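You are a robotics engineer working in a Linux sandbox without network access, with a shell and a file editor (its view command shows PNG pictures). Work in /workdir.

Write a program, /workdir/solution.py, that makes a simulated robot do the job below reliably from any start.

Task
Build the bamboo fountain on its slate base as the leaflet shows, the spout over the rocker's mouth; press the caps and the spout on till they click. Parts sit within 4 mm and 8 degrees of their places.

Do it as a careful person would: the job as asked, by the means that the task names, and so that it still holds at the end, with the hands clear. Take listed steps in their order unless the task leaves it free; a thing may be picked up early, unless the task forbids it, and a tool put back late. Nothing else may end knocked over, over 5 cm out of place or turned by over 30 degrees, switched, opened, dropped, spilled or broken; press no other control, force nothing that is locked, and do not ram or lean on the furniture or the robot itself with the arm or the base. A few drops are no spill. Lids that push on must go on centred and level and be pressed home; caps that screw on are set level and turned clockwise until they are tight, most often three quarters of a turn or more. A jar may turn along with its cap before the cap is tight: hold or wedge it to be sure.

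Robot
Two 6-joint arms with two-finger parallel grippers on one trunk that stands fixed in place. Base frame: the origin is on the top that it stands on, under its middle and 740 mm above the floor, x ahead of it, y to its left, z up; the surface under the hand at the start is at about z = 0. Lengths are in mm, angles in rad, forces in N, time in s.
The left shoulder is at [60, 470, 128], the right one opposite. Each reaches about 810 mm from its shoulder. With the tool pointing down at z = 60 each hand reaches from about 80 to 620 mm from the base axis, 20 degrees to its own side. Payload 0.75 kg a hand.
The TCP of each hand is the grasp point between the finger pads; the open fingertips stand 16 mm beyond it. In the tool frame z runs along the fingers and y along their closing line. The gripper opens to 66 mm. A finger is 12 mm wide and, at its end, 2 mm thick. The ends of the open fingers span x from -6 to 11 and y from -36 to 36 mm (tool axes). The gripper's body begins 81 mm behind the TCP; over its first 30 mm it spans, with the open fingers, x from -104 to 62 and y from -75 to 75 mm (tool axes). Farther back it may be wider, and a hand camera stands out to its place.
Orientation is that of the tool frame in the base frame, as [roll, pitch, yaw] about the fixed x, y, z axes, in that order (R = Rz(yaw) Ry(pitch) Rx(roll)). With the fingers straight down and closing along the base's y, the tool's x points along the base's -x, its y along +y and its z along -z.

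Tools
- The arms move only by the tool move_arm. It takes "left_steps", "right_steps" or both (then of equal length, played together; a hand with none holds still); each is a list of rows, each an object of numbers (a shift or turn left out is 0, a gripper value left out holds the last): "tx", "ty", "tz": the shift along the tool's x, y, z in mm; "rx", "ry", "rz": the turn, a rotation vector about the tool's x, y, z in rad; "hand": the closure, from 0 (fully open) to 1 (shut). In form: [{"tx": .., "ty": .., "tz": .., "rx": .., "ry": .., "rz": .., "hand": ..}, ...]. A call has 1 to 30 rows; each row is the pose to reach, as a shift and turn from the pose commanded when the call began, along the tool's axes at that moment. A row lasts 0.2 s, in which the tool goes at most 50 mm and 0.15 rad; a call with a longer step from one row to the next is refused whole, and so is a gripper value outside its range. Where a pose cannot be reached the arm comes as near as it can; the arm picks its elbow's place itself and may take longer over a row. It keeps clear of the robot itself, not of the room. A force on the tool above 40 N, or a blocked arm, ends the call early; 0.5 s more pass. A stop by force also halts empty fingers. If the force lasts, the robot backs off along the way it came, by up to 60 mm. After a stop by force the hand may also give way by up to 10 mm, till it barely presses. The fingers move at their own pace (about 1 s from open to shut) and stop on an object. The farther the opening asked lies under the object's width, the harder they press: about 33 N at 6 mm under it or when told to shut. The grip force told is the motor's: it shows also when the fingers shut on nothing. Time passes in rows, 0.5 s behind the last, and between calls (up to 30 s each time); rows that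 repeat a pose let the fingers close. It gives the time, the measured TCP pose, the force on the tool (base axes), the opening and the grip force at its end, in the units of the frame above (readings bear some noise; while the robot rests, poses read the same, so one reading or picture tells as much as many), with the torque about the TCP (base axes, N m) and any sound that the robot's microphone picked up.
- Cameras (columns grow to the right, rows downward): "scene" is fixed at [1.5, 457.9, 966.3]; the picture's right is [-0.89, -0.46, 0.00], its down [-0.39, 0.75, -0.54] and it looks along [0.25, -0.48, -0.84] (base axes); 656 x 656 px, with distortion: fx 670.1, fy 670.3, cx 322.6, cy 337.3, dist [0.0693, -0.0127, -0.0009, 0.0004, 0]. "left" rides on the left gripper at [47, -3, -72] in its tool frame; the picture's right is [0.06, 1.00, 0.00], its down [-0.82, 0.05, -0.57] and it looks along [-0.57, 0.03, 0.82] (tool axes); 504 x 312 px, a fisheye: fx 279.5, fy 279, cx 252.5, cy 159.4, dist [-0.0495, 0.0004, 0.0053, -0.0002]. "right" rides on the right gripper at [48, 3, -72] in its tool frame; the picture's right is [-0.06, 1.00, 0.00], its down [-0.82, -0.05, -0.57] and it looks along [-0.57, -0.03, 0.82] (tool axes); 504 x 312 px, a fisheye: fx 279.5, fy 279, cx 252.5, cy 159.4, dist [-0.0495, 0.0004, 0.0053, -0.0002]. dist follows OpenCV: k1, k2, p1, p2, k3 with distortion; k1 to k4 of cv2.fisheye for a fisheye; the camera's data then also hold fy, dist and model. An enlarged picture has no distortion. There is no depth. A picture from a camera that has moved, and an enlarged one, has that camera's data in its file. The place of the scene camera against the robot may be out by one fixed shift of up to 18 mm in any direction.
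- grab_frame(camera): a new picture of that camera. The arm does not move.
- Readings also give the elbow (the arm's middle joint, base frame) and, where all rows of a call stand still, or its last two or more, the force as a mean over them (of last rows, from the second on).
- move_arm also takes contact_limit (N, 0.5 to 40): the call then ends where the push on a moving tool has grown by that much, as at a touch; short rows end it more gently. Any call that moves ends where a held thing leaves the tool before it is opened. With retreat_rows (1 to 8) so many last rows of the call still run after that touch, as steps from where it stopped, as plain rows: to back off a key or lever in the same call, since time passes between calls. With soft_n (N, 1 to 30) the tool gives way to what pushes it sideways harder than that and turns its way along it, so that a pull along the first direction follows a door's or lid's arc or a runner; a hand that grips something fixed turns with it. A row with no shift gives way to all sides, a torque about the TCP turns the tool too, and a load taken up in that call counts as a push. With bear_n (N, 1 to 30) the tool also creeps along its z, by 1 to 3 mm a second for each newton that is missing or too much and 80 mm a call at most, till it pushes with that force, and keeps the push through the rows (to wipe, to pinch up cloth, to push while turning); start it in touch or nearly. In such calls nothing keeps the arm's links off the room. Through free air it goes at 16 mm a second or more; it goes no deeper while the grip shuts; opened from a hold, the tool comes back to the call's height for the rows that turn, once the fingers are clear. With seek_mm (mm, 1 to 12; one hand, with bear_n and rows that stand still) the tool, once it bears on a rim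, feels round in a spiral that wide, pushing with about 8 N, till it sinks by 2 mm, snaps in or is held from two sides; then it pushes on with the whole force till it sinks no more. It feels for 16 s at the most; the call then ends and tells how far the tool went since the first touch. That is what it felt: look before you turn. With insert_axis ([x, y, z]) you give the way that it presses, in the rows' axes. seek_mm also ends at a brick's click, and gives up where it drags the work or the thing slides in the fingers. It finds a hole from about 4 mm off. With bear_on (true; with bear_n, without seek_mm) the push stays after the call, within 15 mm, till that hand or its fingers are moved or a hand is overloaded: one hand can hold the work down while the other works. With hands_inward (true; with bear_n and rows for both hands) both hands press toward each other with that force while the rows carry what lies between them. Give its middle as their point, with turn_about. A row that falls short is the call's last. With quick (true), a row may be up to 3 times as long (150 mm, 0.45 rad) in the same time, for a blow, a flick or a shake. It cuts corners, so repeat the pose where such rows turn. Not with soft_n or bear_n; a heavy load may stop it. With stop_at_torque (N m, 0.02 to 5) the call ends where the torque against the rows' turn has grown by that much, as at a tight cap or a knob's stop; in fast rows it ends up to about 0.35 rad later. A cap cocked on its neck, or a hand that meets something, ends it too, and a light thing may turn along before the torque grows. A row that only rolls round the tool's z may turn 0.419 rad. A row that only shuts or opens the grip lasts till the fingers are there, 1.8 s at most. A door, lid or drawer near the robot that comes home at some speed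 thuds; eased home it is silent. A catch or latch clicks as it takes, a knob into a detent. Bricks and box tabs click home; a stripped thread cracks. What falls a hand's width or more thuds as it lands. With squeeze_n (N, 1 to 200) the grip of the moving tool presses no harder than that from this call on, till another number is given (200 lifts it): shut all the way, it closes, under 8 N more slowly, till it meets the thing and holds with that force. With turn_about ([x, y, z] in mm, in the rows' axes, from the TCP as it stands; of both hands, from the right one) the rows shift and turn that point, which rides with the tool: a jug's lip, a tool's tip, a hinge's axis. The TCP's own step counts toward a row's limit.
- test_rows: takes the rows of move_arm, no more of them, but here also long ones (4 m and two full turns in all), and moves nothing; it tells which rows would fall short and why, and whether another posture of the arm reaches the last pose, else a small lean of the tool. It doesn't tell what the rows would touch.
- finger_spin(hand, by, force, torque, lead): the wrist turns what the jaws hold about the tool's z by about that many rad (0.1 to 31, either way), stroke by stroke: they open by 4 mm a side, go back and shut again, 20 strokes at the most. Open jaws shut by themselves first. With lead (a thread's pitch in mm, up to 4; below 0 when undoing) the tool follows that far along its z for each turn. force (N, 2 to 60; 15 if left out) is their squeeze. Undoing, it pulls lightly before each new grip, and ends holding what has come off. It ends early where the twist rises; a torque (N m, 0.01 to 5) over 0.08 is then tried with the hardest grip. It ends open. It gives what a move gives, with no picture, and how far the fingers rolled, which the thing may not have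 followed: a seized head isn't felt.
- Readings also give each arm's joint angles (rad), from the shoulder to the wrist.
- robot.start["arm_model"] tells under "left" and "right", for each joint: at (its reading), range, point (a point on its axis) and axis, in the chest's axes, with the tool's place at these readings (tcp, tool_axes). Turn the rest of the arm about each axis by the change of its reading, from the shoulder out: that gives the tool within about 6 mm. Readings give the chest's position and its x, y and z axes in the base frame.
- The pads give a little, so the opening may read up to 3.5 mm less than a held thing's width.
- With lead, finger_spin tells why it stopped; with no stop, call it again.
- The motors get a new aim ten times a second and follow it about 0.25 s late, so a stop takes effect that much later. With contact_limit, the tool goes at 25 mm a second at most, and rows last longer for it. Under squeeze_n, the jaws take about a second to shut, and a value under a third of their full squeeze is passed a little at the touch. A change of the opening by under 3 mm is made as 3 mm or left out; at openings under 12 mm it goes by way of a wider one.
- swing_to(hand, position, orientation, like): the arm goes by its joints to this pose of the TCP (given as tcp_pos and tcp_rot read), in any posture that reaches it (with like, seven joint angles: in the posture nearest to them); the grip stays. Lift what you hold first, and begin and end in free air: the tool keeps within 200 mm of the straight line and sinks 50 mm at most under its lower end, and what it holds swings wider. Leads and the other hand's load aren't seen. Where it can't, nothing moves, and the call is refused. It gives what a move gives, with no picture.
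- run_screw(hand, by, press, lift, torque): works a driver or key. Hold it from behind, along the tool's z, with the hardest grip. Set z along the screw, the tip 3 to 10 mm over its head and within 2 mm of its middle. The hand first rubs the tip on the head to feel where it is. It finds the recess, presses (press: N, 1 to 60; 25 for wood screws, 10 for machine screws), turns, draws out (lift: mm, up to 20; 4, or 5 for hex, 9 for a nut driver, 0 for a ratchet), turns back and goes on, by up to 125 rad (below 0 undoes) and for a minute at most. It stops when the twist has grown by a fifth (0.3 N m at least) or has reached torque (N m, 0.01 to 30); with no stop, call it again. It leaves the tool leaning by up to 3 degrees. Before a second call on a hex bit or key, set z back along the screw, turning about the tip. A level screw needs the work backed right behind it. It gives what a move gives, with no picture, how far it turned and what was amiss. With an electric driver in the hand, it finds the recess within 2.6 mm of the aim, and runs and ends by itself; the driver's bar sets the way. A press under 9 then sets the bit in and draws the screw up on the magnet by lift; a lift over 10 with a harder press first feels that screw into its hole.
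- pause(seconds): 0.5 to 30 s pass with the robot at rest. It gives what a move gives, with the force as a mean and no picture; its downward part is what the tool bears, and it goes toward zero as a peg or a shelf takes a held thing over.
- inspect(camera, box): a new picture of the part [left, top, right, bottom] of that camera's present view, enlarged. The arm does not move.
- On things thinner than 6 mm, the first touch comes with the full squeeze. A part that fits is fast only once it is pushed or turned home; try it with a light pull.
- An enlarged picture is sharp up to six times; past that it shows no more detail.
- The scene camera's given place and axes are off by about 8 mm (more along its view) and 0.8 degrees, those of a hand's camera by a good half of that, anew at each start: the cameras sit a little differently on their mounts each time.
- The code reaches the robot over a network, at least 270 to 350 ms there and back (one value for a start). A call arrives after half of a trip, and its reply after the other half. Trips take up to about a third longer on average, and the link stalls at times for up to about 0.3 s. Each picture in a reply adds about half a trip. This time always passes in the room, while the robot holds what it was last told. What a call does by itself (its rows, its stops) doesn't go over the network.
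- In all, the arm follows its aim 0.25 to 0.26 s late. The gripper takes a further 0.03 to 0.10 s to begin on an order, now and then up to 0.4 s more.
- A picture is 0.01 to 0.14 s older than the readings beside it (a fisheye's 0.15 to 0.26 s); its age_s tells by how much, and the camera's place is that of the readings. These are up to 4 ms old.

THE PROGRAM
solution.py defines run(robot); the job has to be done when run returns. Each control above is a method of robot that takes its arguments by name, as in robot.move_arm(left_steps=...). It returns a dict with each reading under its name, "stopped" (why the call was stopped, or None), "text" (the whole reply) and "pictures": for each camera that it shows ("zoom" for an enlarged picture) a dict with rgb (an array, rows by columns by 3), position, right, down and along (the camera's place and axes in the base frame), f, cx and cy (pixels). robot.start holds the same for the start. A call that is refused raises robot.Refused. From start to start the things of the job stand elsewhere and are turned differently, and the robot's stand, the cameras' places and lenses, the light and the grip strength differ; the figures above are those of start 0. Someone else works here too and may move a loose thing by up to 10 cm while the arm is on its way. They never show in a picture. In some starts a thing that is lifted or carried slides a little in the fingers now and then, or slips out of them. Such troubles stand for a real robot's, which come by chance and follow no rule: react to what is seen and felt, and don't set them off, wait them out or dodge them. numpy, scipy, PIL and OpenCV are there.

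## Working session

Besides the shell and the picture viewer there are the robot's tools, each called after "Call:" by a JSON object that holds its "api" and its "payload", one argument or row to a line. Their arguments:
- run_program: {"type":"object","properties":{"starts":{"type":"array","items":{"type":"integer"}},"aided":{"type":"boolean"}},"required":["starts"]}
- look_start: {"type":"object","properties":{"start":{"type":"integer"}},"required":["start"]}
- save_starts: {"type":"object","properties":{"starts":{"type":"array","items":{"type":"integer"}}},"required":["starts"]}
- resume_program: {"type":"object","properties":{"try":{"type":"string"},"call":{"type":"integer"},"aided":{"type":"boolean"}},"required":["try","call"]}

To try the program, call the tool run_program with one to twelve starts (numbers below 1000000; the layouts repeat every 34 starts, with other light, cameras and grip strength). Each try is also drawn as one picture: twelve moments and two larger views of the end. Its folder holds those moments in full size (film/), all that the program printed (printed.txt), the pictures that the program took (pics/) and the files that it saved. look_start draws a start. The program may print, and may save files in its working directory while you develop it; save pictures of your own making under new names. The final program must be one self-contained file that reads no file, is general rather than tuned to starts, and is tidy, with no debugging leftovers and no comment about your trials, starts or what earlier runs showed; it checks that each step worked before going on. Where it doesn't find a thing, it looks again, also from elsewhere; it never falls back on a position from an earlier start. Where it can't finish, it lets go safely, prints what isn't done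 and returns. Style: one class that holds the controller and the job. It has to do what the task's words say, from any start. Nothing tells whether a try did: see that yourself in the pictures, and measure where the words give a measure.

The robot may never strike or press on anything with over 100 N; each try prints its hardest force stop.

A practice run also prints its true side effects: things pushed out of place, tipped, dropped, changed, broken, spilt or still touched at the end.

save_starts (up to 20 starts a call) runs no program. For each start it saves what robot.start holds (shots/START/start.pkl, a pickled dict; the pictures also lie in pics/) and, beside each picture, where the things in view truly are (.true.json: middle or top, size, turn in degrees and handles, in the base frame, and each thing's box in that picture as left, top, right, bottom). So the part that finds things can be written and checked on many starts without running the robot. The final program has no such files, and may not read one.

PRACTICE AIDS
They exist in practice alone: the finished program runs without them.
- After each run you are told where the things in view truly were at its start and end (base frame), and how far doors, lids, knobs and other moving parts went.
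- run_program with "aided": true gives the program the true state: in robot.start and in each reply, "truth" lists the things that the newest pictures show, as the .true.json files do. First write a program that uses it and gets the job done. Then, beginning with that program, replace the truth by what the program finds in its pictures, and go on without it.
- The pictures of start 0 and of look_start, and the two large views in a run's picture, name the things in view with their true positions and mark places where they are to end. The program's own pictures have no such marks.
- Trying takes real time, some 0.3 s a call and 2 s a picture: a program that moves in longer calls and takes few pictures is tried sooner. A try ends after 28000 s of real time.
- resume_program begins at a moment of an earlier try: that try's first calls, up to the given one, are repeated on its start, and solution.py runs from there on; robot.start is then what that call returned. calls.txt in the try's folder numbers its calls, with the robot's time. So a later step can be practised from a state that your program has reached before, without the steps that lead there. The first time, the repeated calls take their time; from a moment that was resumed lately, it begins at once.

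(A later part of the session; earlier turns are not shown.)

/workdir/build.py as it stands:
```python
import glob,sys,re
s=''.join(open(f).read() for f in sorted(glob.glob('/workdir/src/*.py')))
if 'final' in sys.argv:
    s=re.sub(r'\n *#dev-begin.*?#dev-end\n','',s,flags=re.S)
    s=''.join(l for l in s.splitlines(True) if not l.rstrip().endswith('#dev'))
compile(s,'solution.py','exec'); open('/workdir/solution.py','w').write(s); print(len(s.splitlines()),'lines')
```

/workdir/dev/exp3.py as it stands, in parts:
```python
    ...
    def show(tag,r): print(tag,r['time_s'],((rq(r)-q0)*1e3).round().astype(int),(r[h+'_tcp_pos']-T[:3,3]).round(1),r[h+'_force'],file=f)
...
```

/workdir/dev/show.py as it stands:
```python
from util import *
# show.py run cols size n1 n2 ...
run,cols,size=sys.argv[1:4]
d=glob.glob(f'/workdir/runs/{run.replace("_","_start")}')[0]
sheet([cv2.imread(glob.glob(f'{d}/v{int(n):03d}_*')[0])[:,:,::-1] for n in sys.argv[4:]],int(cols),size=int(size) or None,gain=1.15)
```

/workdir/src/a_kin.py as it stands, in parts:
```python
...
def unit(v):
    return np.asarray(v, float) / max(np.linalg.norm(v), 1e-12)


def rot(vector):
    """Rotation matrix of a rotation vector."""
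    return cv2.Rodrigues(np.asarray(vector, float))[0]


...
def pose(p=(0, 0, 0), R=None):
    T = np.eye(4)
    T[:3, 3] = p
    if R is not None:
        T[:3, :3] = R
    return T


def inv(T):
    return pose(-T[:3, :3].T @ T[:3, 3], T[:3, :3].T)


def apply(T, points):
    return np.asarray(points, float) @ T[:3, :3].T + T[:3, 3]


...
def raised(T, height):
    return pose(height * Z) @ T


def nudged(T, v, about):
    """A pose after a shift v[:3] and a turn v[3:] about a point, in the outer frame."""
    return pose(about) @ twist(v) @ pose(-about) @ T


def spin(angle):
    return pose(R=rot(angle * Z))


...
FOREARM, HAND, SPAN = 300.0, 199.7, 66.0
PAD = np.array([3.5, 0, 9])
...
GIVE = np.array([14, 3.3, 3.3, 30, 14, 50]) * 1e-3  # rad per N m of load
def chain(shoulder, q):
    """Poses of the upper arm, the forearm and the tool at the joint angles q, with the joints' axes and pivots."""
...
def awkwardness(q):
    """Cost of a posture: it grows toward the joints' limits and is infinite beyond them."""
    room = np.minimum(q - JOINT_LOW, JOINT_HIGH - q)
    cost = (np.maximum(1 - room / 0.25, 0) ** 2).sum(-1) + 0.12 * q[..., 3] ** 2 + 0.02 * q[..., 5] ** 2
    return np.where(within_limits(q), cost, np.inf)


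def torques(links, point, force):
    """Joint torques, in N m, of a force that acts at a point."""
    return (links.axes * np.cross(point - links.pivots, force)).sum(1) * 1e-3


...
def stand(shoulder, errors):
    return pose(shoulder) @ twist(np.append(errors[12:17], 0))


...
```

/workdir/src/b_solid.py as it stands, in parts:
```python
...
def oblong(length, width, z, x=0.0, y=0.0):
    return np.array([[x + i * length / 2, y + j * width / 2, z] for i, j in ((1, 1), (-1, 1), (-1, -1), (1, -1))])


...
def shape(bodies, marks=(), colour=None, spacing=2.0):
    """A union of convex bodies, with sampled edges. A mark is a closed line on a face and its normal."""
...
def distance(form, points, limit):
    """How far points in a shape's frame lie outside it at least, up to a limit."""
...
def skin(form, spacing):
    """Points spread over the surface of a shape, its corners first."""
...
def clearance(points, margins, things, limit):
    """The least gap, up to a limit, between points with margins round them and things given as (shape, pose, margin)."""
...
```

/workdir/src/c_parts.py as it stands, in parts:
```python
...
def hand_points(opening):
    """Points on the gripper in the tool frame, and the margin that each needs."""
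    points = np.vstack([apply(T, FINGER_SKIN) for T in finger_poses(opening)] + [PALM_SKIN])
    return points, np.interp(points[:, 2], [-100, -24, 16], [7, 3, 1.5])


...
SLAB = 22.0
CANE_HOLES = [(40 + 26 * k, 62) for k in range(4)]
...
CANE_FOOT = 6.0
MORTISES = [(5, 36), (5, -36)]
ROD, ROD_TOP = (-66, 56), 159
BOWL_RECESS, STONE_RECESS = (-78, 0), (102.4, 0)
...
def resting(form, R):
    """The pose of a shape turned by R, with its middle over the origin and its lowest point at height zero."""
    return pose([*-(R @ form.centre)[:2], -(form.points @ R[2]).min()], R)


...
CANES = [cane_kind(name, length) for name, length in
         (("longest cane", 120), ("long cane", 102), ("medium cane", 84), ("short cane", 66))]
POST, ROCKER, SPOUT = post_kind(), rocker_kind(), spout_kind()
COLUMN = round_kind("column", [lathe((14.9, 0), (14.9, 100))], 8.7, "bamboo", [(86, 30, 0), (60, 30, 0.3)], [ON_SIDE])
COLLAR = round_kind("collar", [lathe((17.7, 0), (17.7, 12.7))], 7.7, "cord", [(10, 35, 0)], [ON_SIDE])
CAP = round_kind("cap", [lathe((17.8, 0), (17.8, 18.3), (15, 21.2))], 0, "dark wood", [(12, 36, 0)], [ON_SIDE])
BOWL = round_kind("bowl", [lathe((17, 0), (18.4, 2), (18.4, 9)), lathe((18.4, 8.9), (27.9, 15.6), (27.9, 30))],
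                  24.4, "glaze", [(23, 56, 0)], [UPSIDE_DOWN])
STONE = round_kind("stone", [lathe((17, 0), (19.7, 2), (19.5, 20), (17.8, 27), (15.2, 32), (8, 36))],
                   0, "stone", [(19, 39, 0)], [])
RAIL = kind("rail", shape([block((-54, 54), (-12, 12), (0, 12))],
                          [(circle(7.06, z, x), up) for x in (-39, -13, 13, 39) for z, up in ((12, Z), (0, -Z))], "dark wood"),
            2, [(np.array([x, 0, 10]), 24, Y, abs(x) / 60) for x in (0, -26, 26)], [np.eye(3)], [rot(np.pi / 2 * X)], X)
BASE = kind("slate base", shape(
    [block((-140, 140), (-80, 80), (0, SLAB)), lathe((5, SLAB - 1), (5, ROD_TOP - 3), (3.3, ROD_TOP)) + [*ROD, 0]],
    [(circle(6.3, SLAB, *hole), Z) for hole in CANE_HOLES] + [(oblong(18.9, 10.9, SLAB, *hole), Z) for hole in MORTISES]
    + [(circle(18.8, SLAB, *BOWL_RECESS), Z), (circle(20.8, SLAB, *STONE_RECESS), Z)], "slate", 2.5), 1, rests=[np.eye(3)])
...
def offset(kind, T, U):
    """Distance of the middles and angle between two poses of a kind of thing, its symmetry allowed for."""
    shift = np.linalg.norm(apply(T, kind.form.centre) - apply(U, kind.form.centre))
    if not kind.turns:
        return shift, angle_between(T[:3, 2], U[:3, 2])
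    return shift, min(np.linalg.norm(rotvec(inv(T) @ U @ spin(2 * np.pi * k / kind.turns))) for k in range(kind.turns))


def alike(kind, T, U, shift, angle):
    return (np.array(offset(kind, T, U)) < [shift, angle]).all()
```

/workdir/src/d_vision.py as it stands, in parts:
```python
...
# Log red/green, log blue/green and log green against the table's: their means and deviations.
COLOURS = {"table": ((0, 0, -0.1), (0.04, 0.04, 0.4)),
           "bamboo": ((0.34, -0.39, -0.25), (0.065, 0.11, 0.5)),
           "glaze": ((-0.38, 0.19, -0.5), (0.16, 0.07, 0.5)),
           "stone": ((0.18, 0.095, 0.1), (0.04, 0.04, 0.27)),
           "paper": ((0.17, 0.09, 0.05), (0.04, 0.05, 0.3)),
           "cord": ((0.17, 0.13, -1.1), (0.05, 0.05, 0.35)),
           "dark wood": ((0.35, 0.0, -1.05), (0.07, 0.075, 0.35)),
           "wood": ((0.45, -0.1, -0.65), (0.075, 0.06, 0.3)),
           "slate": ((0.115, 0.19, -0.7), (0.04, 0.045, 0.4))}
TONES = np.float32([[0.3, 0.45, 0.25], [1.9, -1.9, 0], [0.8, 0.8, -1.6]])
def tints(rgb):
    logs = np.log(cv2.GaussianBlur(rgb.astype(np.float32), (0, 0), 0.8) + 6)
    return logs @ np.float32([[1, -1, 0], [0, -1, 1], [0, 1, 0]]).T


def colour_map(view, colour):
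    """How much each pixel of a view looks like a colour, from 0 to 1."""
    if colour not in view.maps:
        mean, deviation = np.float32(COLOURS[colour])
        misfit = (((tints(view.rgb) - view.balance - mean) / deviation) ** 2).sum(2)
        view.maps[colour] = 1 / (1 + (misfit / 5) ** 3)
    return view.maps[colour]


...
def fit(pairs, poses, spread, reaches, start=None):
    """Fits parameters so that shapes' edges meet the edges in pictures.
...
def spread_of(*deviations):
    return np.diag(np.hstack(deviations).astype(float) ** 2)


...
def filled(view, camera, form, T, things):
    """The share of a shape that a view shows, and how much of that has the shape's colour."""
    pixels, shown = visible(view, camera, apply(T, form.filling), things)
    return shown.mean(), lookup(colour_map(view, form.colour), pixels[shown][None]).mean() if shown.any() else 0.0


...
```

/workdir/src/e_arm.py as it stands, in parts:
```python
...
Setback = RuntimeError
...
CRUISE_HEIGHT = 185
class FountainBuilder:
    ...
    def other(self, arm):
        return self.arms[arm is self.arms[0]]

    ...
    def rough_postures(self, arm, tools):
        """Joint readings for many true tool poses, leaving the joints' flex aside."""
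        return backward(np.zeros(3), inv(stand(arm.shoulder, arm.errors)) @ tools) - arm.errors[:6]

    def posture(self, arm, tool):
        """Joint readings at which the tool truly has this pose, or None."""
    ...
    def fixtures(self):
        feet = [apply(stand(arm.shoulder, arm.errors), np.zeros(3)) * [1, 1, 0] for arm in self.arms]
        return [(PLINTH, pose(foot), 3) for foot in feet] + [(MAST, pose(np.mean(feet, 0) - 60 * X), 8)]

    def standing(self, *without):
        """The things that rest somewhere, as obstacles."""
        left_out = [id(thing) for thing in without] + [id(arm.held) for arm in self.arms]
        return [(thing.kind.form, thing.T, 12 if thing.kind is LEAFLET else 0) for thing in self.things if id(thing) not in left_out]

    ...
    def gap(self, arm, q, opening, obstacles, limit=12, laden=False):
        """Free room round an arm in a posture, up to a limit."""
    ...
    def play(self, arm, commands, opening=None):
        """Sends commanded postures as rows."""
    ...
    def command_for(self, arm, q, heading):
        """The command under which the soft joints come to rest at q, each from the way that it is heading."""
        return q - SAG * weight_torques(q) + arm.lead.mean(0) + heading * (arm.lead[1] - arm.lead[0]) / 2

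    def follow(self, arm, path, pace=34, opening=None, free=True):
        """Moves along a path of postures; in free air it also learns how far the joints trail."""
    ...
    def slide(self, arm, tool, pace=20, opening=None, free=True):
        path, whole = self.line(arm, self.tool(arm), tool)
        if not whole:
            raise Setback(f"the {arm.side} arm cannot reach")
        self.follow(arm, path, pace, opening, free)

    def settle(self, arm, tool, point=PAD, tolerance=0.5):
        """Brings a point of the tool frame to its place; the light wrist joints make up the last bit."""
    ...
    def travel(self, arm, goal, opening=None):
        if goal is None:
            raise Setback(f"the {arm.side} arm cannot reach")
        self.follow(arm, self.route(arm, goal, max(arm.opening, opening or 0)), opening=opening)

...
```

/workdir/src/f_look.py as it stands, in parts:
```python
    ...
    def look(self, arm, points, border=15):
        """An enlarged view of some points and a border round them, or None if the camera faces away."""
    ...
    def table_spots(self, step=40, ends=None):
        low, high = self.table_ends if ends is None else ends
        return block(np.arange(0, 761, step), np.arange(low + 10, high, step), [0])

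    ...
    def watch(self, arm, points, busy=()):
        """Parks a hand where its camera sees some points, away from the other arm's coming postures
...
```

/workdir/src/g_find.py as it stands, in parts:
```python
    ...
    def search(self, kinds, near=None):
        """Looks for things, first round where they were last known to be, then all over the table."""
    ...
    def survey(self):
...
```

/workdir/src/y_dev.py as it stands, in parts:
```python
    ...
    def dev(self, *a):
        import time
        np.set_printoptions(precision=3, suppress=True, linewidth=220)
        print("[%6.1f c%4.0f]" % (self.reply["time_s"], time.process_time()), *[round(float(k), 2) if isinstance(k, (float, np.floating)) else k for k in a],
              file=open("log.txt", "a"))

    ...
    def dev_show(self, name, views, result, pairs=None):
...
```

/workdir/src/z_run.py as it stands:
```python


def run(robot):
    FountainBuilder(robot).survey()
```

```bash
cd /workdir && python - <<'E'
s=open('src/d_vision.py').read()
i=s.index("COLOURS = "); j=s.index("TONES =")
s=s[:i]+'''COLOURS = {"table": ((0, 0, -0.1), (0.04, 0.04, 0.4)),
           "bamboo": ((0.335, -0.43, -0.35), (0.06, 0.105, 0.55)),
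           "glaze": ((-0.28, 0.185, -0.5), (0.135, 0.06, 0.5)),
           "stone": ((0.18, 0.09, 0.0), (0.04, 0.04, 0.3)),
           "paper": ((0.17, 0.08, 0.0), (0.04, 0.05, 0.3)),
           "cord": ((0.175, 0.13, -1.15), (0.032, 0.036, 0.3)),
           "wood": ((0.385, -0.055, -0.95), (0.08, 0.11, 0.5)),
           "slate": ((0.11, 0.185, -0.75), (0.04, 0.045, 0.42))}
'''+s[j:]
s=s.replace("misfit = (((tints(view.rgb) - view.balance - mean) / deviation) ** 2).sum(2)","misfit = (np.maximum(tints(view.rgb) - view.balance, np.float32([-0.4, -0.6, -1.5])) - mean) ** 2 @ deviation ** -2")
s=s.replace("view.maps[colour] = 1 / (1 + (misfit / 5) ** 3)","view.maps[colour] = 125 / (125 + misfit * misfit * misfit)")
open('src/d_vision.py','w').write(s)
s=open('src/c_parts.py').read().replace('"dark wood"','"wood"')
s=s.replace("[(10, 35, 0)]","[(10, 35, 0), (12, 35, 0.5)]").replace("[(np.array([x, 0, 10]), 24, Y, abs(x) / 60) for x in (0, -26, 26)]","[(np.array([x, 0, z]), 24, Y, abs(x) / 60 + (z - 10) / 4) for x in (0, -26, 26) for z in (10, 12)]")
s+='''

def step(kind, place, height, entry, pitch=0.0, clicks=False):
    """A part's seat in the base's frame; it begins to engage so far above it."""
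    return Bag(kind=kind, seat=pose([*place, height], rot(pitch * Y)), entry=entry, clicks=clicks, part=None)


def leaflet_steps():
    """The leaflet's steps in their order."""
    return [*(step(cane, hole, CANE_FOOT, SLAB - CANE_FOOT) for cane, hole in zip(CANES[::-1], CANE_HOLES[::-1])),
            step(RAIL, np.mean(CANE_HOLES, 0), CANE_FOOT + 41, 79),
            step(COLUMN, ROD, SLAB, ROD_TOP - SLAB),
            step(COLLAR, ROD, SLAB + 100, ROD_TOP - SLAB - 100),
            step(STONE, STONE_RECESS, SLAB - 6, 6),
            step(BOWL, BOWL_RECESS, SLAB - 6, 6),
            *(step(POST, mortise, SLAB - 15, 15) for mortise in MORTISES),
            step(ROCKER, np.mean(MORTISES, 0), 94, 19, pitch=0.25),
            *(step(CAP, mortise, 98, 12, clicks=True) for mortise in MORTISES),
            step(SPOUT, ROD, 134.7, ROD_TOP - 134.7, clicks=True)]


# ---------------------------------------------------------------- grips

STANDOFF = 70


def backed(tool, distance):
    return tool @ pose(-distance * Z)


def variants(kind, T):
    """The poses in which a kind of thing looks as it does at T."""
    if not kind.turns and abs(T[2, 2]) < 0.9:
        T = T @ spin(np.arctan2(T[2, 1], T[2, 0]))
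    count = kind.turns or 24
    return np.array([T @ spin(2 * np.pi * k / count) for k in range(count)])


def grasps(kind, T):
    """Ways to hold a thing that lies at T: the tool's pose in its frame, the width between the pads, and a cost."""
    found = []
    for point, width, fixed_line, cost in kind.grips:
        lines = [fixed_line] if fixed_line is not None else [Y] if not kind.turns else [X, Y]
        level_line = unit(np.cross(T[2, :3], kind.axis))
        if fixed_line is None and kind.turns and abs(T[2, 2]) < 0.7 and np.abs(level_line).max() < 0.995:
            lines.append(level_line)
        for line, sign, angle in itertools.product(lines, (1, -1), np.radians(range(-165, 181, 15))):
            along = -rot(angle * line) @ Z
            R = np.column_stack([np.cross(sign * line, along), sign * line, along])
            tool = pose(point - R @ PAD, R)
            gaps = [distance(kind.form, apply(backed(tool, back), hand_points(width + extra)[0]), 5).min() - room
                    for back, extra, room in ((0, 1, 0), (0, 9, 2), (15, 9, 2), (35, 9, 2))]
            if min(gaps) > 0:
                found.append(Bag(tool=tool, width=width, cost=cost + 0.3 * min(angle ** 2, 2.5)))
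    return found
'''
open('src/c_parts.py','w').write(s)
E
cat > src/h_plan.py <<'E'

    # ------------------------------------------------------------ planning

    def reach_costs(self, arm, tools, lift):
        """Costs of gripping or letting go at many tool poses, by the arm's postures there and on the ways out."""
        costs = np.full(tools.shape[:-2], np.inf)
        usable = (tools[..., 2, 2] < 0.05) & (np.abs(tools[..., 2, 1]) < 0.45)
        tools = tools[usable]
        ways = (tools, backed(tools, STANDOFF), raised(tools, lift))
        costs[usable] = (sum(share * awkwardness(self.rough_postures(arm, way)) for share, way in zip((0.6, 0.2, 0.3), ways))
                         + 0.35 * np.arccos(np.clip(-tools[:, 2, 2], -1, 1)) ** 2 + 10 * tools[:, 2, 1] ** 2)
        return costs

    def room_at(self, arm, tool, width, lift, obstacles):
        """The cost of what is in the way of a grip at a tool pose, and the opening to come and go with."""
        ways = [tool, raised(tool, 7), backed(tool, 20), backed(tool, 45), backed(tool, STANDOFF), raised(tool, lift / 2), raised(tool, lift)]
        postures = [self.posture(arm, way) for way in ways]
        best = (np.inf, SPAN)
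        for extra, cost in ((18, 0), (9, 0.7)) if all(q is not None for q in postures) else ():
            opening = min(width + extra, SPAN)
            if best[0] > cost and self.gap(arm, postures[0], opening, obstacles, 1) > -0.3:
                least = min(self.gap(arm, q, span, obstacles, 6) for q, span in zip(postures[1:], [opening] * 3 + [SPAN, width, width]))
                if least > 0:
                    best = min(best, (cost + (6 - least) ** 2 / 14, opening))
        return best

    def stops(self, part, goal):
        """Places where a part can be put down to be gripped anew, each with the depth that it goes in."""
        kind, found = part.kind, []
        if kind.name.endswith("cane"):
            seats = [self.base.T @ pose([*hole, CANE_FOOT]) for hole in CANE_HOLES]
            found += [(T, SLAB - CANE_FOOT) for T in seats if not alike(kind, T, goal, 5, 1)
                      and clearance(apply(T, [30 * Z]), 0, self.standing(self.base), 12) >= 12]
        spots = self.table_spots(30)
        spots = spots[(spots[:, 0] > 90) & (spots[:, 1] > self.table_ends[0] + 130)]
        room, others = kind.form.radius + 30, self.standing(part) + self.fixtures()
        spots = [spot for spot in self.random.permutation(spots) if clearance((spot + 10 * Z)[None], 0, others, room) >= room]
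        spots.sort(key=lambda spot: np.linalg.norm(spot - goal[:3, 3]) + self.random.uniform(0, 200))
        lying = abs(part.T[2, 2]) < 0.3 and kind is POST
        for spot, rest in itertools.product(spots[:25], [resting(kind.form, part.T[:3, :3])] if lying else kind.rests):
            count = 1 if not kind.turns and rest[2, 2] > 0.99 else 8
            found += [(pose(spot) @ spin(2 * np.pi * k / count) @ rest, 0) for k in range(count)]
        return found

    def plan(self, part, goal, step):
        """The next carry of a part: to its goal if one grip does that well, else to a stop on the way."""
        kind, holds, obstacles = part.kind, grasps(part.kind, part.T), self.obstacles(part)
        hold_costs, hold_tools = np.array([hold.cost for hold in holds]), np.array([hold.tool for hold in holds])
        for arm in self.arms:
            arm.trim = np.eye(4)

        def place(T, entry, upright=0.0):
            poses = variants(kind, T)
            tools = poses[None] @ hold_tools[:, None]
            costs = np.array([self.reach_costs(arm, tools, entry + 25) for arm in self.arms])
            costs += hold_costs[:, None] / 2 + upright * (1 + tools[..., 2, 2]) + self.random.uniform(0, part.doubt, costs.shape)
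            return Bag(T=T, entry=entry, poses=poses, tools=tools, costs=costs, best=costs.min(2).ravel(), openings={})

        def checked(spot, choice):
            """Whether the cheapest way to use a hold at a place has been checked for room; if not, it is now."""
            hand, hold = divmod(choice, len(holds))
            key = (hand, hold, spot.costs[hand, hold].argmin())
            if key in spot.openings:
                return True
            cost, spot.openings[key] = self.room_at(self.arms[hand], spot.tools[key], holds[hold].width, spot.entry + 25, obstacles)
            spot.costs[key] += cost
            spot.best[choice] = spot.costs[hand, hold].min()
            return False

        def cheapest(a, b, bound=np.inf):
            while True:
                choice = (a.best + b.best).argmin()
                if a.best[choice] + b.best[choice] >= bound:
                    return np.inf, choice
                if checked(a, choice) and checked(b, choice):
                    return a.best[choice] + b.best[choice], choice

        source, target = place(part.T, 15), place(goal, step.entry, 4 if step.clicks else 0)
        (best, choice), end = cheapest(source, target), target
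        if best > 3:
            stops = [place(T, entry) for T, entry in self.stops(part, goal)]
            for stop in sorted(stops, key=lambda stop: (source.best + stop.best).min() + (stop.best + target.best).min()):
                first, first_choice = cheapest(source, stop, best - 2.5)
                total = first + 2.5 + cheapest(target, stop, best - 2.5 - first)[0] if np.isfinite(first) else np.inf
                if total < best:
                    best, choice, end = total, first_choice, stop
            for stop in stops if np.isinf(best) else ():
                left_over = np.linalg.norm((stop.T - goal)[:2, 3] * [0.5, 1]) / 100 - 2 * stop.T[2, 2]
                first, first_choice = cheapest(source, stop, best - left_over)
                if np.isfinite(first):
                    best, choice, end = first + left_over, first_choice, stop
        if np.isinf(best):
            raise Setback(f"no hand can take the {kind.name} where it lies")
        hand, hold = divmod(choice, len(holds))
        take, put = ((hand, hold, spot.costs[hand, hold].argmin()) for spot in (source, end))
        self.dev("PLAN", kind.name, self.arms[hand].side, "final" if end is target else end.T[:3, 3], "cost", best, "pad", apply(holds[hold].tool, PAD), "z", source.tools[take][:3, 2], end.tools[put][:3, 2], source.openings[take], end.openings[put])  #dev
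        return Bag(arm=self.arms[hand], hold=holds[hold], start=source.poses[take[2]], take_opening=source.openings[take],
                   end=end.poses[put[2]], put_opening=end.openings[put], entry=end.entry, final=end is target)
E
cat > src/i_job.py <<'E'

    # ------------------------------------------------------------ close looks

    def close_views(self, points, border=14):
        return [view for view in (self.look(arm, points, border) for arm in (None, *self.arms)) if view]

    def close_fit(self, views, form, place, spread, without, worker=None, tries=1):
        """Fits a shape, and the base with it, to the views of all cameras.

        place(x, trim) is its pose for the six parameters x and a correction of the working hand's pose."""
        about = self.tool(worker)[:3, 3] if worker else None
        aims = [apply(view.camera, [0, 0, np.linalg.norm(place(np.zeros(6), np.eye(4))[:3, 3] - view.camera[:3, 3])]) for view in views]
        slack = [[0.5] * 3 + [0.0003] * 3 if view.arm is None else [2.0] * 3 + [0.004] * 3 for view in views]
        full_spread = spread_of(np.ones(6), [1.5] * 3, [0.005] * 3, *slack)
        full_spread[:6, :6] = spread

        def trim(x):
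            return nudged(np.eye(4), x[6:12], about) if worker else np.eye(4)

        def poses(x):
            cameras = [trim(x) @ view.camera if worker and view.arm is worker else nudged(view.camera, v, aim)
                       for view, aim, v in zip(views, aims, x[12:].reshape(-1, 6))]
            T = place(x[:6], trim(x))
            return [(camera, T) for camera in cameras] + [(camera, self.base.T) for camera in cameras]

        def run(start, reaches):
            screens = self.standing(without, self.base) + [(form, poses(start)[0][1], reaches[0] / 2 + 1)]
            pairs = [(view, form, self.standing(without)) for view in views] + [(view, BASE.form, screens) for view in views]
            result = fit(pairs, poses, full_spread, reaches, start)
            lines = result.lines[:len(views)]
            result.pairs = pairs  #dev
            result.T, result.trim, result.seen = result.poses[0][1], trim(result.x), sum(line.seen for line in lines)
            result.match = sum(line.match * line.seen for line in lines) / (result.seen + 5)
            return result

        best = None
        for attempt in range(tries):
            start = np.zeros(len(full_spread))
            start[:6] = self.random.multivariate_normal(np.zeros(6), spread) * min(attempt, 2)
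            result = run(start, (10, 6, 3.5, 2))
            if best is None or result.match > best.match:
                best = result
            if best.match > 0.8:
                break
        return run(best.x, (2, 1.5))

    def locate(self, part, T, worker, seated=False):
        """Looks closely at a part that should rest at T; gives its pose, or None if it is not there."""
        kind, middle = part.kind, apply(T, part.kind.form.centre)
        points = apply(T, kind.form.points)
        views = self.close_views(np.vstack([points, oblong(70, 70, SLAB, *middle[:2])]) if seated else points, 22)
        spread = spread_of([3, 3, 4], [0.08] * 3) if seated else spread_of([5, 5, 1], [0.04, 0.04, 0.1])
        if kind.turns and kind is not RAIL:
            spread[3:, 3:] += 0.05 * np.outer(T[:3, :3] @ kind.axis, T[:3, :3] @ kind.axis)
        result = self.close_fit(views, kind.form, lambda x, _: nudged(T, x, middle), spread, part, worker, 5)
        shown, fill = np.array([filled(view, camera, kind.form, result.T, self.standing(part))
                                for view, (camera, _) in zip(views, result.poses)]).T
        self.dev_show("locate " + kind.name, views, result, result.pairs)  #dev
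        self.dev("    moved", apply(result.T, kind.form.centre) - middle, np.degrees(result.x[3:6]), "trim", result.x[6:9], "fill", fill, "match", result.match)  #dev
        if result.match < 0.6 or shown @ fill < 0.55 * shown.sum():
            return None
        if worker:
            worker.trim = result.trim @ worker.trim
        return result.T

    def locate_load(self, arm):
        """Measures how the part lies in the fingers and where the hand is against the base."""
        kind, tool, grip = arm.held.kind, self.tool(arm), arm.grip
        points = apply(tool @ grip, kind.form.points)
        views = self.close_views(np.vstack([points, oblong(70, 70, SLAB, *points.mean(0)[:2])]))
        spread = spread_of([4, 1, 4], [0.03, 0.15, 0.03])
        if kind.turns:
            spread[3:, 3:] += 0.02 * np.outer(grip[:3, :3] @ kind.axis, grip[:3, :3] @ kind.axis)
        result = self.close_fit(views, kind.form, lambda x, trim: trim @ tool @ nudged(grip, x, PAD), spread, arm.held, arm, 10)
        self.dev_show("load " + kind.name, views, result, result.pairs)  #dev
        self.dev("    grip", result.x[:3], np.degrees(result.x[3:6]), "trim", result.x[6:9], np.degrees(result.x[9:12]), "tip", (result.T - tool @ grip)[:3, 3], "match", result.match)  #dev
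        if result.match < 0.55:
            return False
        arm.trim, arm.grip = result.trim @ arm.trim, nudged(grip, result.x[:6], PAD)
        return True

    def find_again(self, parts, near):
        self.things = [thing for thing in self.things if not any(thing is part for part in parts)]
        self.dev("FIND AGAIN", [part.kind.name for part in parts], near)  #dev
        self.search([part.kind for part in parts], near)

    def check_table(self):
        """Finds anew the loose things that the scene camera no longer shows at their places; tells if all were there."""
        loose = [thing for thing in self.things if thing.kind.grips and not thing.built]
        view = self.look(None, np.array([apply(thing.T, thing.kind.form.centre) for thing in loose]), 70) if loose else None
        shares = [filled(view, view.camera, thing.kind.form, thing.T, self.standing(thing)) for thing in loose] if view else []
        gone = [thing for thing, (shown, fill) in zip(loose, shares) if shown > 0.6 and fill < 0.35]
        for thing in gone:
            self.find_again([thing], thing.T[:3, 3])
        return not gone

    # ------------------------------------------------------------ handling parts

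    def grip(self, arm, opening):
        self.play(arm, [arm.command], opening)

    def relax(self, arm):
        self.play(arm, [self.command_for(arm, arm.q, np.zeros(6))])

    def take(self, part, carry):
        """Grips a part and lifts it clear; tells False if it or another thing has been moved meanwhile."""
        arm, hold = carry.arm, carry.hold
        self.travel(arm, self.posture(arm, backed(carry.start @ hold.tool, STANDOFF)), SPAN)
        T = self.locate(part, carry.start, arm)
        if T is None:
            self.find_again([part], apply(part.T, part.kind.form.centre))
            return False
        part.T = T
        if not alike(part.kind, T, carry.start, 7, 0.2) or not self.check_table():
            return False
        tool = T @ hold.tool
        tool = raised(tool, max(0, 2 - apply(tool, hand_points(carry.take_opening)[0])[:, 2].min()))
        self.slide(arm, backed(tool, 45), opening=carry.take_opening)
        self.settle(arm, backed(tool, 40), tolerance=1.2)
        self.slide(arm, backed(tool, 2), 12)
        self.settle(arm, tool, tolerance=0.7)
        grip = inv(self.tool(arm)) @ T
        self.grip(arm, 0)
        self.dev("  gripped", part.kind.name, arm.opening, "of", hold.width, self.reply[arm.side + "_finger_force"], self.dev_miss); self.dev_miss.clear()  #dev
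        if not -5 < arm.opening - hold.width < 3:
            raise Setback(f"the fingers missed the {part.kind.name}")
        arm.held, arm.grip, arm.width = part, pose(-apply(grip @ hold.tool, PAD)[1] * Y) @ grip, arm.opening
        self.follow(arm, self.line(arm, self.tool(arm), raised(self.tool(arm), 38), 8)[0] or [arm.q], 12, free=False)
        return True

    def check_load(self, arm):
        if arm.opening < arm.width - 6:
            raise Setback(f"the {arm.held.kind.name} slipped out of the fingers")

    def load_pose(self, arm):
        return self.tool(arm) @ arm.grip

    def tool_for(self, arm, T):
        """The tool pose that puts the held part at T."""
        return T @ inv(arm.grip)

    def align(self, arm, T, tip, tolerance):
        """Brings the held part to a pose, most exactly at one of its points, by sight."""
        for _ in range(4):
            self.settle(arm, self.tool_for(arm, T), apply(arm.grip, tip), 0.6 * tolerance)
            self.check_load(arm)
            seen = self.locate_load(arm)
            miss = apply(self.load_pose(arm), tip) - apply(T, tip)
            self.dev("    align", miss, np.degrees(offset(arm.held.kind, self.load_pose(arm), T)[1]), self.dev_miss); self.dev_miss.clear()  #dev
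            if not seen or np.linalg.norm(miss * [1, 1, 0.3]) < tolerance and alike(arm.held.kind, self.load_pose(arm), T, 9, 0.03 * tolerance):
                break

    def lower(self, arm, goal, catches, beyond=3.0):
        """Lowers the held part straight down to its goal, feeling its way at the heights where it may catch.

        Gives the height above the goal at which it came to a stand."""
        top = self.tool(arm)
        height = start = self.load_pose(arm)[2, 3] - goal[2, 3]
        while True:
            free = min([height - catch - 2 for catch in catches if height > catch - 6] + [height - 2, 18])
            height = max(height - max(free, 3.5), -beyond)
            q = self.posture(arm, raised(top, height - start))
            if q is None:
                raise Setback(f"the {arm.side} arm cannot reach")
            self.follow(arm, [q], 25, free=False)
            reached = self.load_pose(arm)[2, 3] - goal[2, 3]
            self.dev_miss.append((round(float(height), 1), *np.round(self.load_pose(arm)[:3, 3] - goal[:3, 3], 1).tolist()))  #dev
            if height <= -beyond or reached - height > 4:
                self.dev("    lower", self.dev_miss); self.dev_miss.clear()  #dev
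                return reached

    def push(self, arm, point, forces):
        """Bears straight down at a point with growing force; tells whether it clicked."""
        top = self.tool(arm)
        for force in forces:
            q = self.posture(arm, raised(top, self.tool(arm)[2, 3] - top[2, 3]))
            if q is None:
                break
            frames = chain(np.zeros(3), q + arm.errors[:6])
            load = torques(frames, apply(frames.tool @ inv(top), point), -force * Z)
            command = self.command_for(arm, q, np.tanh(load * GIVE / 0.01)) + GIVE * load
            self.play(arm, np.linspace(arm.command, command, 3)[1:])
            self.dev("    push", force, self.tool(arm)[:3, 3] - top[:3, 3], self.reply[arm.side + "_force"])  #dev
            if "click" in self.reply["text"]:
                return True
        return False

    def let_go(self, arm, opening):
        """Opens the fingers and backs away along them."""
        self.relax(arm)
        if arm.held:
            arm.held.T, arm.held = self.load_pose(arm), None
        self.grip(arm, opening)
        self.follow(arm, self.line(arm, self.tool(arm), backed(self.tool(arm), STANDOFF), 8)[0] or [arm.q], 16)
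        self.grip(arm, SPAN)

    def put(self, carry, step):
        """Carries the held part over its goal and sets it in."""
        arm, goal, kind = carry.arm, carry.end, carry.arm.held.kind
        tip = np.zeros(3) if carry.entry else kind.form.centre
        catches = [carry.entry]
        if carry.final and kind is RAIL:
            tip, catches = apply(inv(goal) @ self.base.T, [*CANE_HOLES[0], goal[2, 3]]), [carry.entry - 18 * k for k in range(4)]
        if carry.final and kind is ROCKER:
            goal = goal @ pose(R=rot(-0.04 * Y))
        arm.trim = np.eye(4)
        self.travel(arm, self.posture(arm, self.tool_for(arm, raised(goal, carry.entry + 22))))
        self.check_load(arm)
        self.locate_load(arm)
        for attempt in range(4):
            self.settle(arm, self.tool_for(arm, raised(goal, carry.entry + 10)), apply(arm.grip, tip), 1.5)
            self.align(arm, raised(goal, carry.entry + 4), tip, 0.7 if carry.entry else 2.0)
            height = self.lower(arm, goal, catches, 3.0 if carry.entry else 2.0)
            if carry.final and step.clicks and height < carry.entry - 3:
                step.clicked = self.push(arm, goal[:3, 3], (10, 16, 22, 28, 33))
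                break
            if 2 < height and min(abs(height - catch) for catch in catches) > 3.5:
                self.push(arm, goal[:3, 3], (8, 14))
                height = self.load_pose(arm)[2, 3] - goal[2, 3]
            if height < 2.5 or attempt == 3:
                break
            self.slide(arm, raised(self.tool(arm), carry.entry + 10 - height), 12, free=False)
        self.let_go(arm, carry.put_opening)

    def goal_of(self, step):
        return self.base.T @ step.seat

    def advance(self, step):
        """Makes one carry toward a step's end, and checks it."""
        kind, goal = step.kind, self.goal_of(step)
        parts = [thing for thing in self.things if thing.kind is kind and not thing.built]
        if not parts:
            if self.search([kind]):
                raise Setback(f"the {kind.name} was not found")
            return
        part = min(parts, key=lambda thing: np.linalg.norm((thing.T - goal)[:3, 3]))
        part.doubt = 0.02 + 0.3 * step.setbacks
        carry = self.plan(part, goal, step)
        arm, tools = carry.arm, [T @ carry.hold.tool for T in (carry.start, carry.end)]
        busy = [arm.q] + [self.posture(arm, T) for T in (*(backed(tool, STANDOFF) for tool in tools), *tools, raised(tools[1], carry.entry + 4))]
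        self.watch(self.other(arm), apply(raised(carry.end, carry.entry + 4), kind.skin[::6]), [q for q in busy if q is not None])
        if not self.take(part, carry):
            return
        self.put(carry, step)
        T = self.locate(part, part.T, arm, seated=carry.entry > 0)
        if T is None:
            self.find_again([part], part.T[:3, 3])
            raise Setback(f"the {kind.name} did not stay where it was put")
        part.T = T
        self.dev("RESULT", kind.name, (inv(self.base.T) @ T)[:3, 3], offset(kind, T, carry.end))  #dev
        if carry.final:
            if not alike(kind, T, goal, 6, 0.11):
                raise Setback(f"the {kind.name} does not sit in its place")
            part.built, step.part = True, part

    def recover(self):
        """Frees the hands after a setback."""
        for arm in self.arms:
            part = arm.held
            if part or self.tool(arm)[2, 3] < CRUISE_HEIGHT:
                self.let_go(arm, min(arm.opening + 20, SPAN))
            if part:
                self.find_again([part], part.T[:3, 3])

    def build(self):
        self.steps = leaflet_steps()
        self.survey()
        for step in self.steps:
            step.setbacks = 0
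            for _ in range(6):
                try:
                    self.advance(step)
                except Setback as setback:
                    self.dev("SETBACK", setback)  #dev
                    step.setbacks += 1
                    self.recover()
                if step.part or step.setbacks > 1:
                    break
        for arm in self.arms:
            self.watch(arm, apply(self.base.T, oblong(240, 120, 40)))
        print("not done:", [step.kind.name for step in self.steps if not step.part])
E
sed -i 's/FountainBuilder(robot).survey()/FountainBuilder(robot).build()/' src/z_run.py
cd dev; OMP_NUM_THREADS=1 python rec.py ../runs/009_start1/search036.pkl prof cane | cut -c1-150 | grep -v '^$'
```

```text
FOUND holder       [318. 384.  12.][ 0. -0.  1.] fill 0.93 match 0.78 shown 2.5 worth 393
FOUND column       [ 283. -122.   50.][-0.  0.  1.] fill 0.93 match 0.99 shown 1.6 worth 240
FOUND rocker       [ 471. -238.   15.][ 0.   -0.01  1.  ] fill 0.97 match 0.83 shown 2.4 worth 236
FOUND post         [549. 430.  13.][0.11 0.99 0.  ] fill 0.94 match 0.94 shown 2.0 worth 185
FOUND post         [542. 115.  14.][-0.42  0.91  0.01] fill 0.95 match 0.96 shown 1.0 worth 176
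FOUND bowl         [ 326. -355.   15.][-0.  0.  1.] fill 0.89 match 0.93 shown 2.0 worth 169
FOUND spout        [159. 208.  12.][-0.99  0.1  -0.05] fill 0.97 match 0.82 shown 3.0 worth 123
FOUND stone        [212. -68.  18.][-0.01 -0.02  1.  ] fill 0.96 match 0.72 shown 4.0 worth 102
FOUND rail         [484. 329.   6.][0. 0. 1.] fill 0.76 match 1.00 shown 1.8 worth 93
FOUND cap          [ 275. -227.   11.][-0.01 -0.    1.  ] fill 0.86 match 0.92 shown 3.0 worth 91
FOUND cap          [ 332. -430.   11.][-0.01  0.01  1.  ] fill 0.88 match 0.82 shown 2.5 worth 78
FOUND longest cane [311. 462.  66.][-0.01 -0.01  1.  ] fill 0.92 match 0.90 shown 1.8 worth 77
FOUND collar       [225.  24.   6.][-0.    0.01  1.  ] fill 0.91 match 0.84 shown 2.0 worth 66
FOUND medium cane  [295. 420.  48.][-0.01 -0.03  1.  ] fill 0.91 match 0.86 shown 1.6 worth 56
FOUND long cane    [280. 378.  59.][-0.02 -0.02  1.  ] fill 0.83 match 0.82 shown 2.0 worth 47
FOUND short cane   [627. 345.  33.][-0.01 -0.01  1.  ] fill 0.87 match 0.83 shown 2.9 worth 42
[]
         7034537 function calls (6996579 primitive calls) in 16.277 seconds
   Ordered by: internal time
   List reduced from 267 to 8 due to restriction <8>
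   ncalls  tottime  percall  cumtime  percall filename:lineno(function)
     9785    5.179    0.001    5.179    0.001 {matchTemplate}
   405621    1.504    0.000    1.504    0.000 {method 'reduce' of 'numpy.ufunc' objects}
     7616    0.876    0.000    3.080    0.000 /workdir/solution.py:551(hidden)
    32766    0.714    0.000    1.363    0.000 /workdir/solution.py:303(pierce)
      188    0.674    0.004    6.064    0.032 /workdir/solution.py:625(fit)
   170975    0.473    0.000    0.903    0.000 /workdir/solution.py:39(inv)
   168445    0.442    0.000    0.469    0.000 /workdir/solution.py:43(apply)
     3743    0.429    0.000    0.793    0.000 /workdir/solution.py:527(colour_map)
longest cane [311. 462.  66.][-0.01 -0.01  1.  ] fill 0.92 match 0.90 shown 1.8 worth 77
long cane    [310. 463.  58.][-0.01 -0.02  1.  ] fill 0.93 match 0.86 shown 1.7 worth 65
long cane    [310. 463.  59.][-0.01 -0.02  1.  ] fill 0.93 match 0.83 shown 1.7 worth 61
medium cane  [295. 420.  48.][-0.01 -0.03  1.  ] fill 0.91 match 0.86 shown 1.6 worth 56
medium cane  [310. 463.  50.][-0.02 -0.03  1.  ] fill 0.92 match 0.79 shown 1.7 worth 49
long cane    [280. 378.  59.][-0.02 -0.02  1.  ] fill 0.83 match 0.82 shown 2.0 worth 47
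short cane   [627. 345.  33.][-0.01 -0.01  1.  ] fill 0.87 match 0.83 shown 2.9 worth 42
short cane   [628. 346.  33.][-0.    0.01  1.  ] fill 0.88 match 0.80 shown 2.8 worth 40
medium cane  [278. 377.  51.][-0.01 -0.01  1.  ] fill 0.84 match 0.76 shown 2.0 worth 37
longest cane [280. 377.  67.][-0.01 -0.01  1.  ] fill 0.79 match 0.74 shown 2.0 worth 36
medium cane  [277. 375.  49.][-0.01 -0.    1.  ] fill 0.84 match 0.74 shown 2.1 worth 36
short cane   [310. 464.  40.][-0.04 -0.08  1.  ] fill 0.90 match 0.73 shown 1.6 worth 35
```

Call:
{"api": "run_program", "payload": {
  "starts": [1]
}}

```text
start 1: the program crashed; ended at 230 s after 68 calls; force stops 0; side effects: none; picture: runs/010_start1/film.png
truly, at the start (base frame, mm): catch bowl middle [322.0, -335.0, 15.0], turned 59.0 degrees; knocking stone middle [205.0, -50.0, 18.0], turned -3.0 degrees; forked post middle [538.0, 450.0, 14.0], turned 174.0 degrees; forked post middle [532.0, 138.0, 14.0], turned -155.0 degrees; bamboo rocker middle [467.0, -215.0, 15.0], turned -117.0 degrees; bamboo column middle [276.0, -103.0, 50.0], turned -158.0 degrees; corded collar middle [217.0, 43.0, 7.0], turned 17.0 degrees; medium cane middle [284.0, 438.0, 48.0], turned -110.0 degrees; long cane middle [268.0, 394.0, 57.0], turned -110.0 degrees; longest cane middle [300.0, 481.0, 66.0], turned -110.0 degrees; fence rail middle [475.0, 349.0, 6.0], turned 83.0 degrees; post cap middle [330.0, -408.0, 11.0], turned -2.0 degrees; post cap middle [270.0, -207.0, 11.0], turned -159.0 degrees; bamboo spout middle [153.0, 226.0, 12.0], turned -89.0 degrees; slate base middle [357.0, 80.0, 80.0], turned -90.0 degrees; bamboo holder middle [309.0, 404.0, 11.0], turned -110.0 degrees
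truly, at the end (base frame, mm): catch bowl middle [322.0, -335.0, 15.0], turned 59.0 degrees; knocking stone middle [205.0, -50.0, 18.0], turned -3.0 degrees; forked post middle [538.0, 450.0, 14.0], turned 174.0 degrees; forked post middle [532.0, 138.0, 14.0], turned -155.0 degrees; bamboo rocker middle [467.0, -215.0, 15.0], turned -117.0 degrees; bamboo column middle [276.0, -103.0, 50.0], turned -158.0 degrees; corded collar middle [217.0, 43.0, 7.0], turned 17.0 degrees; short cane middle [617.0, 366.0, 33.0], turned 68.0 degrees; medium cane middle [284.0, 438.0, 48.0], turned -110.0 degrees; long cane middle [268.0, 394.0, 57.0], turned -110.0 degrees; longest cane middle [300.0, 481.0, 66.0], turned -110.0 degrees; fence rail middle [475.0, 349.0, 6.0], turned 83.0 degrees; post cap middle [330.0, -408.0, 11.0], turned -2.0 degrees; post cap middle [270.0, -207.0, 11.0], turned -159.0 degrees; bamboo spout middle [153.0, 226.0, 12.0], turned -89.0 degrees; slate base middle [357.0, 80.0, 80.0], turned -90.0 degrees
Traceback (most recent call last):
  File "solution.py", line 1793, in run
    FountainBuilder(robot).build()
    ~~~~~~~~~~~~~~~~~~~~~~~~~~~~^^
  File "solution.py", line 1726, in build
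    self.survey()
    ~~~~~~~~~~~^^
  File "solution.py", line 1349, in survey
    self.search([HOLDER, *CANES, RAIL, COLUMN, COLLAR, STONE, BOWL, POST, POST, ROCKER, CAP, CAP, SPOUT])
    ~~~~~~~~~~~^^^^^^^^^^^^^^^^^^^^^^^^^^^^^^^^^^^^^^^^^^^^^^^^^^^^^^^^^^^^^^^^^^^^^^^^^^^^^^^^^^^^^^^^^^
  File "solution.py", line 1335, in search
    views += self.hand_views(area, 6 if len(area) > 100 else 2) + self.scene_views(area)
             ~~~~~~~~~~~~~~~^^^^^^^^^^^^^^^^^^^^^^^^^^^^^^^^^^^
  File "solution.py", line 1309, in hand_views
    unseen &= ~visible(inner, views[-1].camera, spots + (SLAB + 3) * Z, screens)[1]
               ~~~~~~~^^^^^^^^^^^^^^^^^^^^^^^^^^^^^^^^^^^^^^^^^^^^^^^^^^^^^^^^^^
  File "solution.py", line 684, in visible
    shown[shown] = ~(hidden(points[shown], camera[:3, 3], things) | hidden(local[shown], np.zeros(3), view.robot))
                                                                                                      ^^^^^^^^^^
AttributeError: 'types.SimpleNamespace' object has no attribute 'robot'
```

```bash
cd /workdir; grep -E "PLAN|RESULT|SETBACK|reply|FIND|calibrated" runs/010_start1/log.txt | cut -c1-190 | head -60
```

```text
[ 129.2 c   4] calibrated left [2, 4, 1, 3, 3, 2, 2, 5, 2, 7, 2] [ -0.011   0.004  -0.014   0.009  -0.009  -0.003   0.     -0.      0.003   0.001   0.002  -0.      7.217 -17.111   0.976   0.
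[ 216.4 c   7] calibrated right [6, 5, 40, 2, 7, 4, 6, 2, 2, 5, 1] [ -0.016  -0.004  -0.006   0.016  -0.007  -0.058   0.      0.      0.004   0.001  -0.001  -0.      1.493 -16.446   1.086  -
```

```bash
cd /workdir && ls && wc -l src/*.py && cat build.py
```

```text
build.py
dev
pics
runs
shots
solution.py
src
start0
tmp
  199 src/a_kin.py
  115 src/b_solid.py
  191 src/c_parts.py
  243 src/d_vision.py
  214 src/e_arm.py
  191 src/f_look.py
  208 src/g_find.py
   98 src/h_plan.py
  281 src/i_job.py
   49 src/y_dev.py
    4 src/z_run.py
 1793 total
import glob,sys,re
s=''.join(open(f).read() for f in sorted(glob.glob('/workdir/src/*.py')))
if 'final' in sys.argv:
    s=re.sub(r'\n *#dev-begin.*?#dev-end\n','',s,flags=re.S)
    s=''.join(l for l in s.splitlines(True) if not l.rstrip().endswith('#dev'))
compile(s,'solution.py','exec'); open('/workdir/solution.py','w').write(s); print(len(s.splitlines()),'lines')
```

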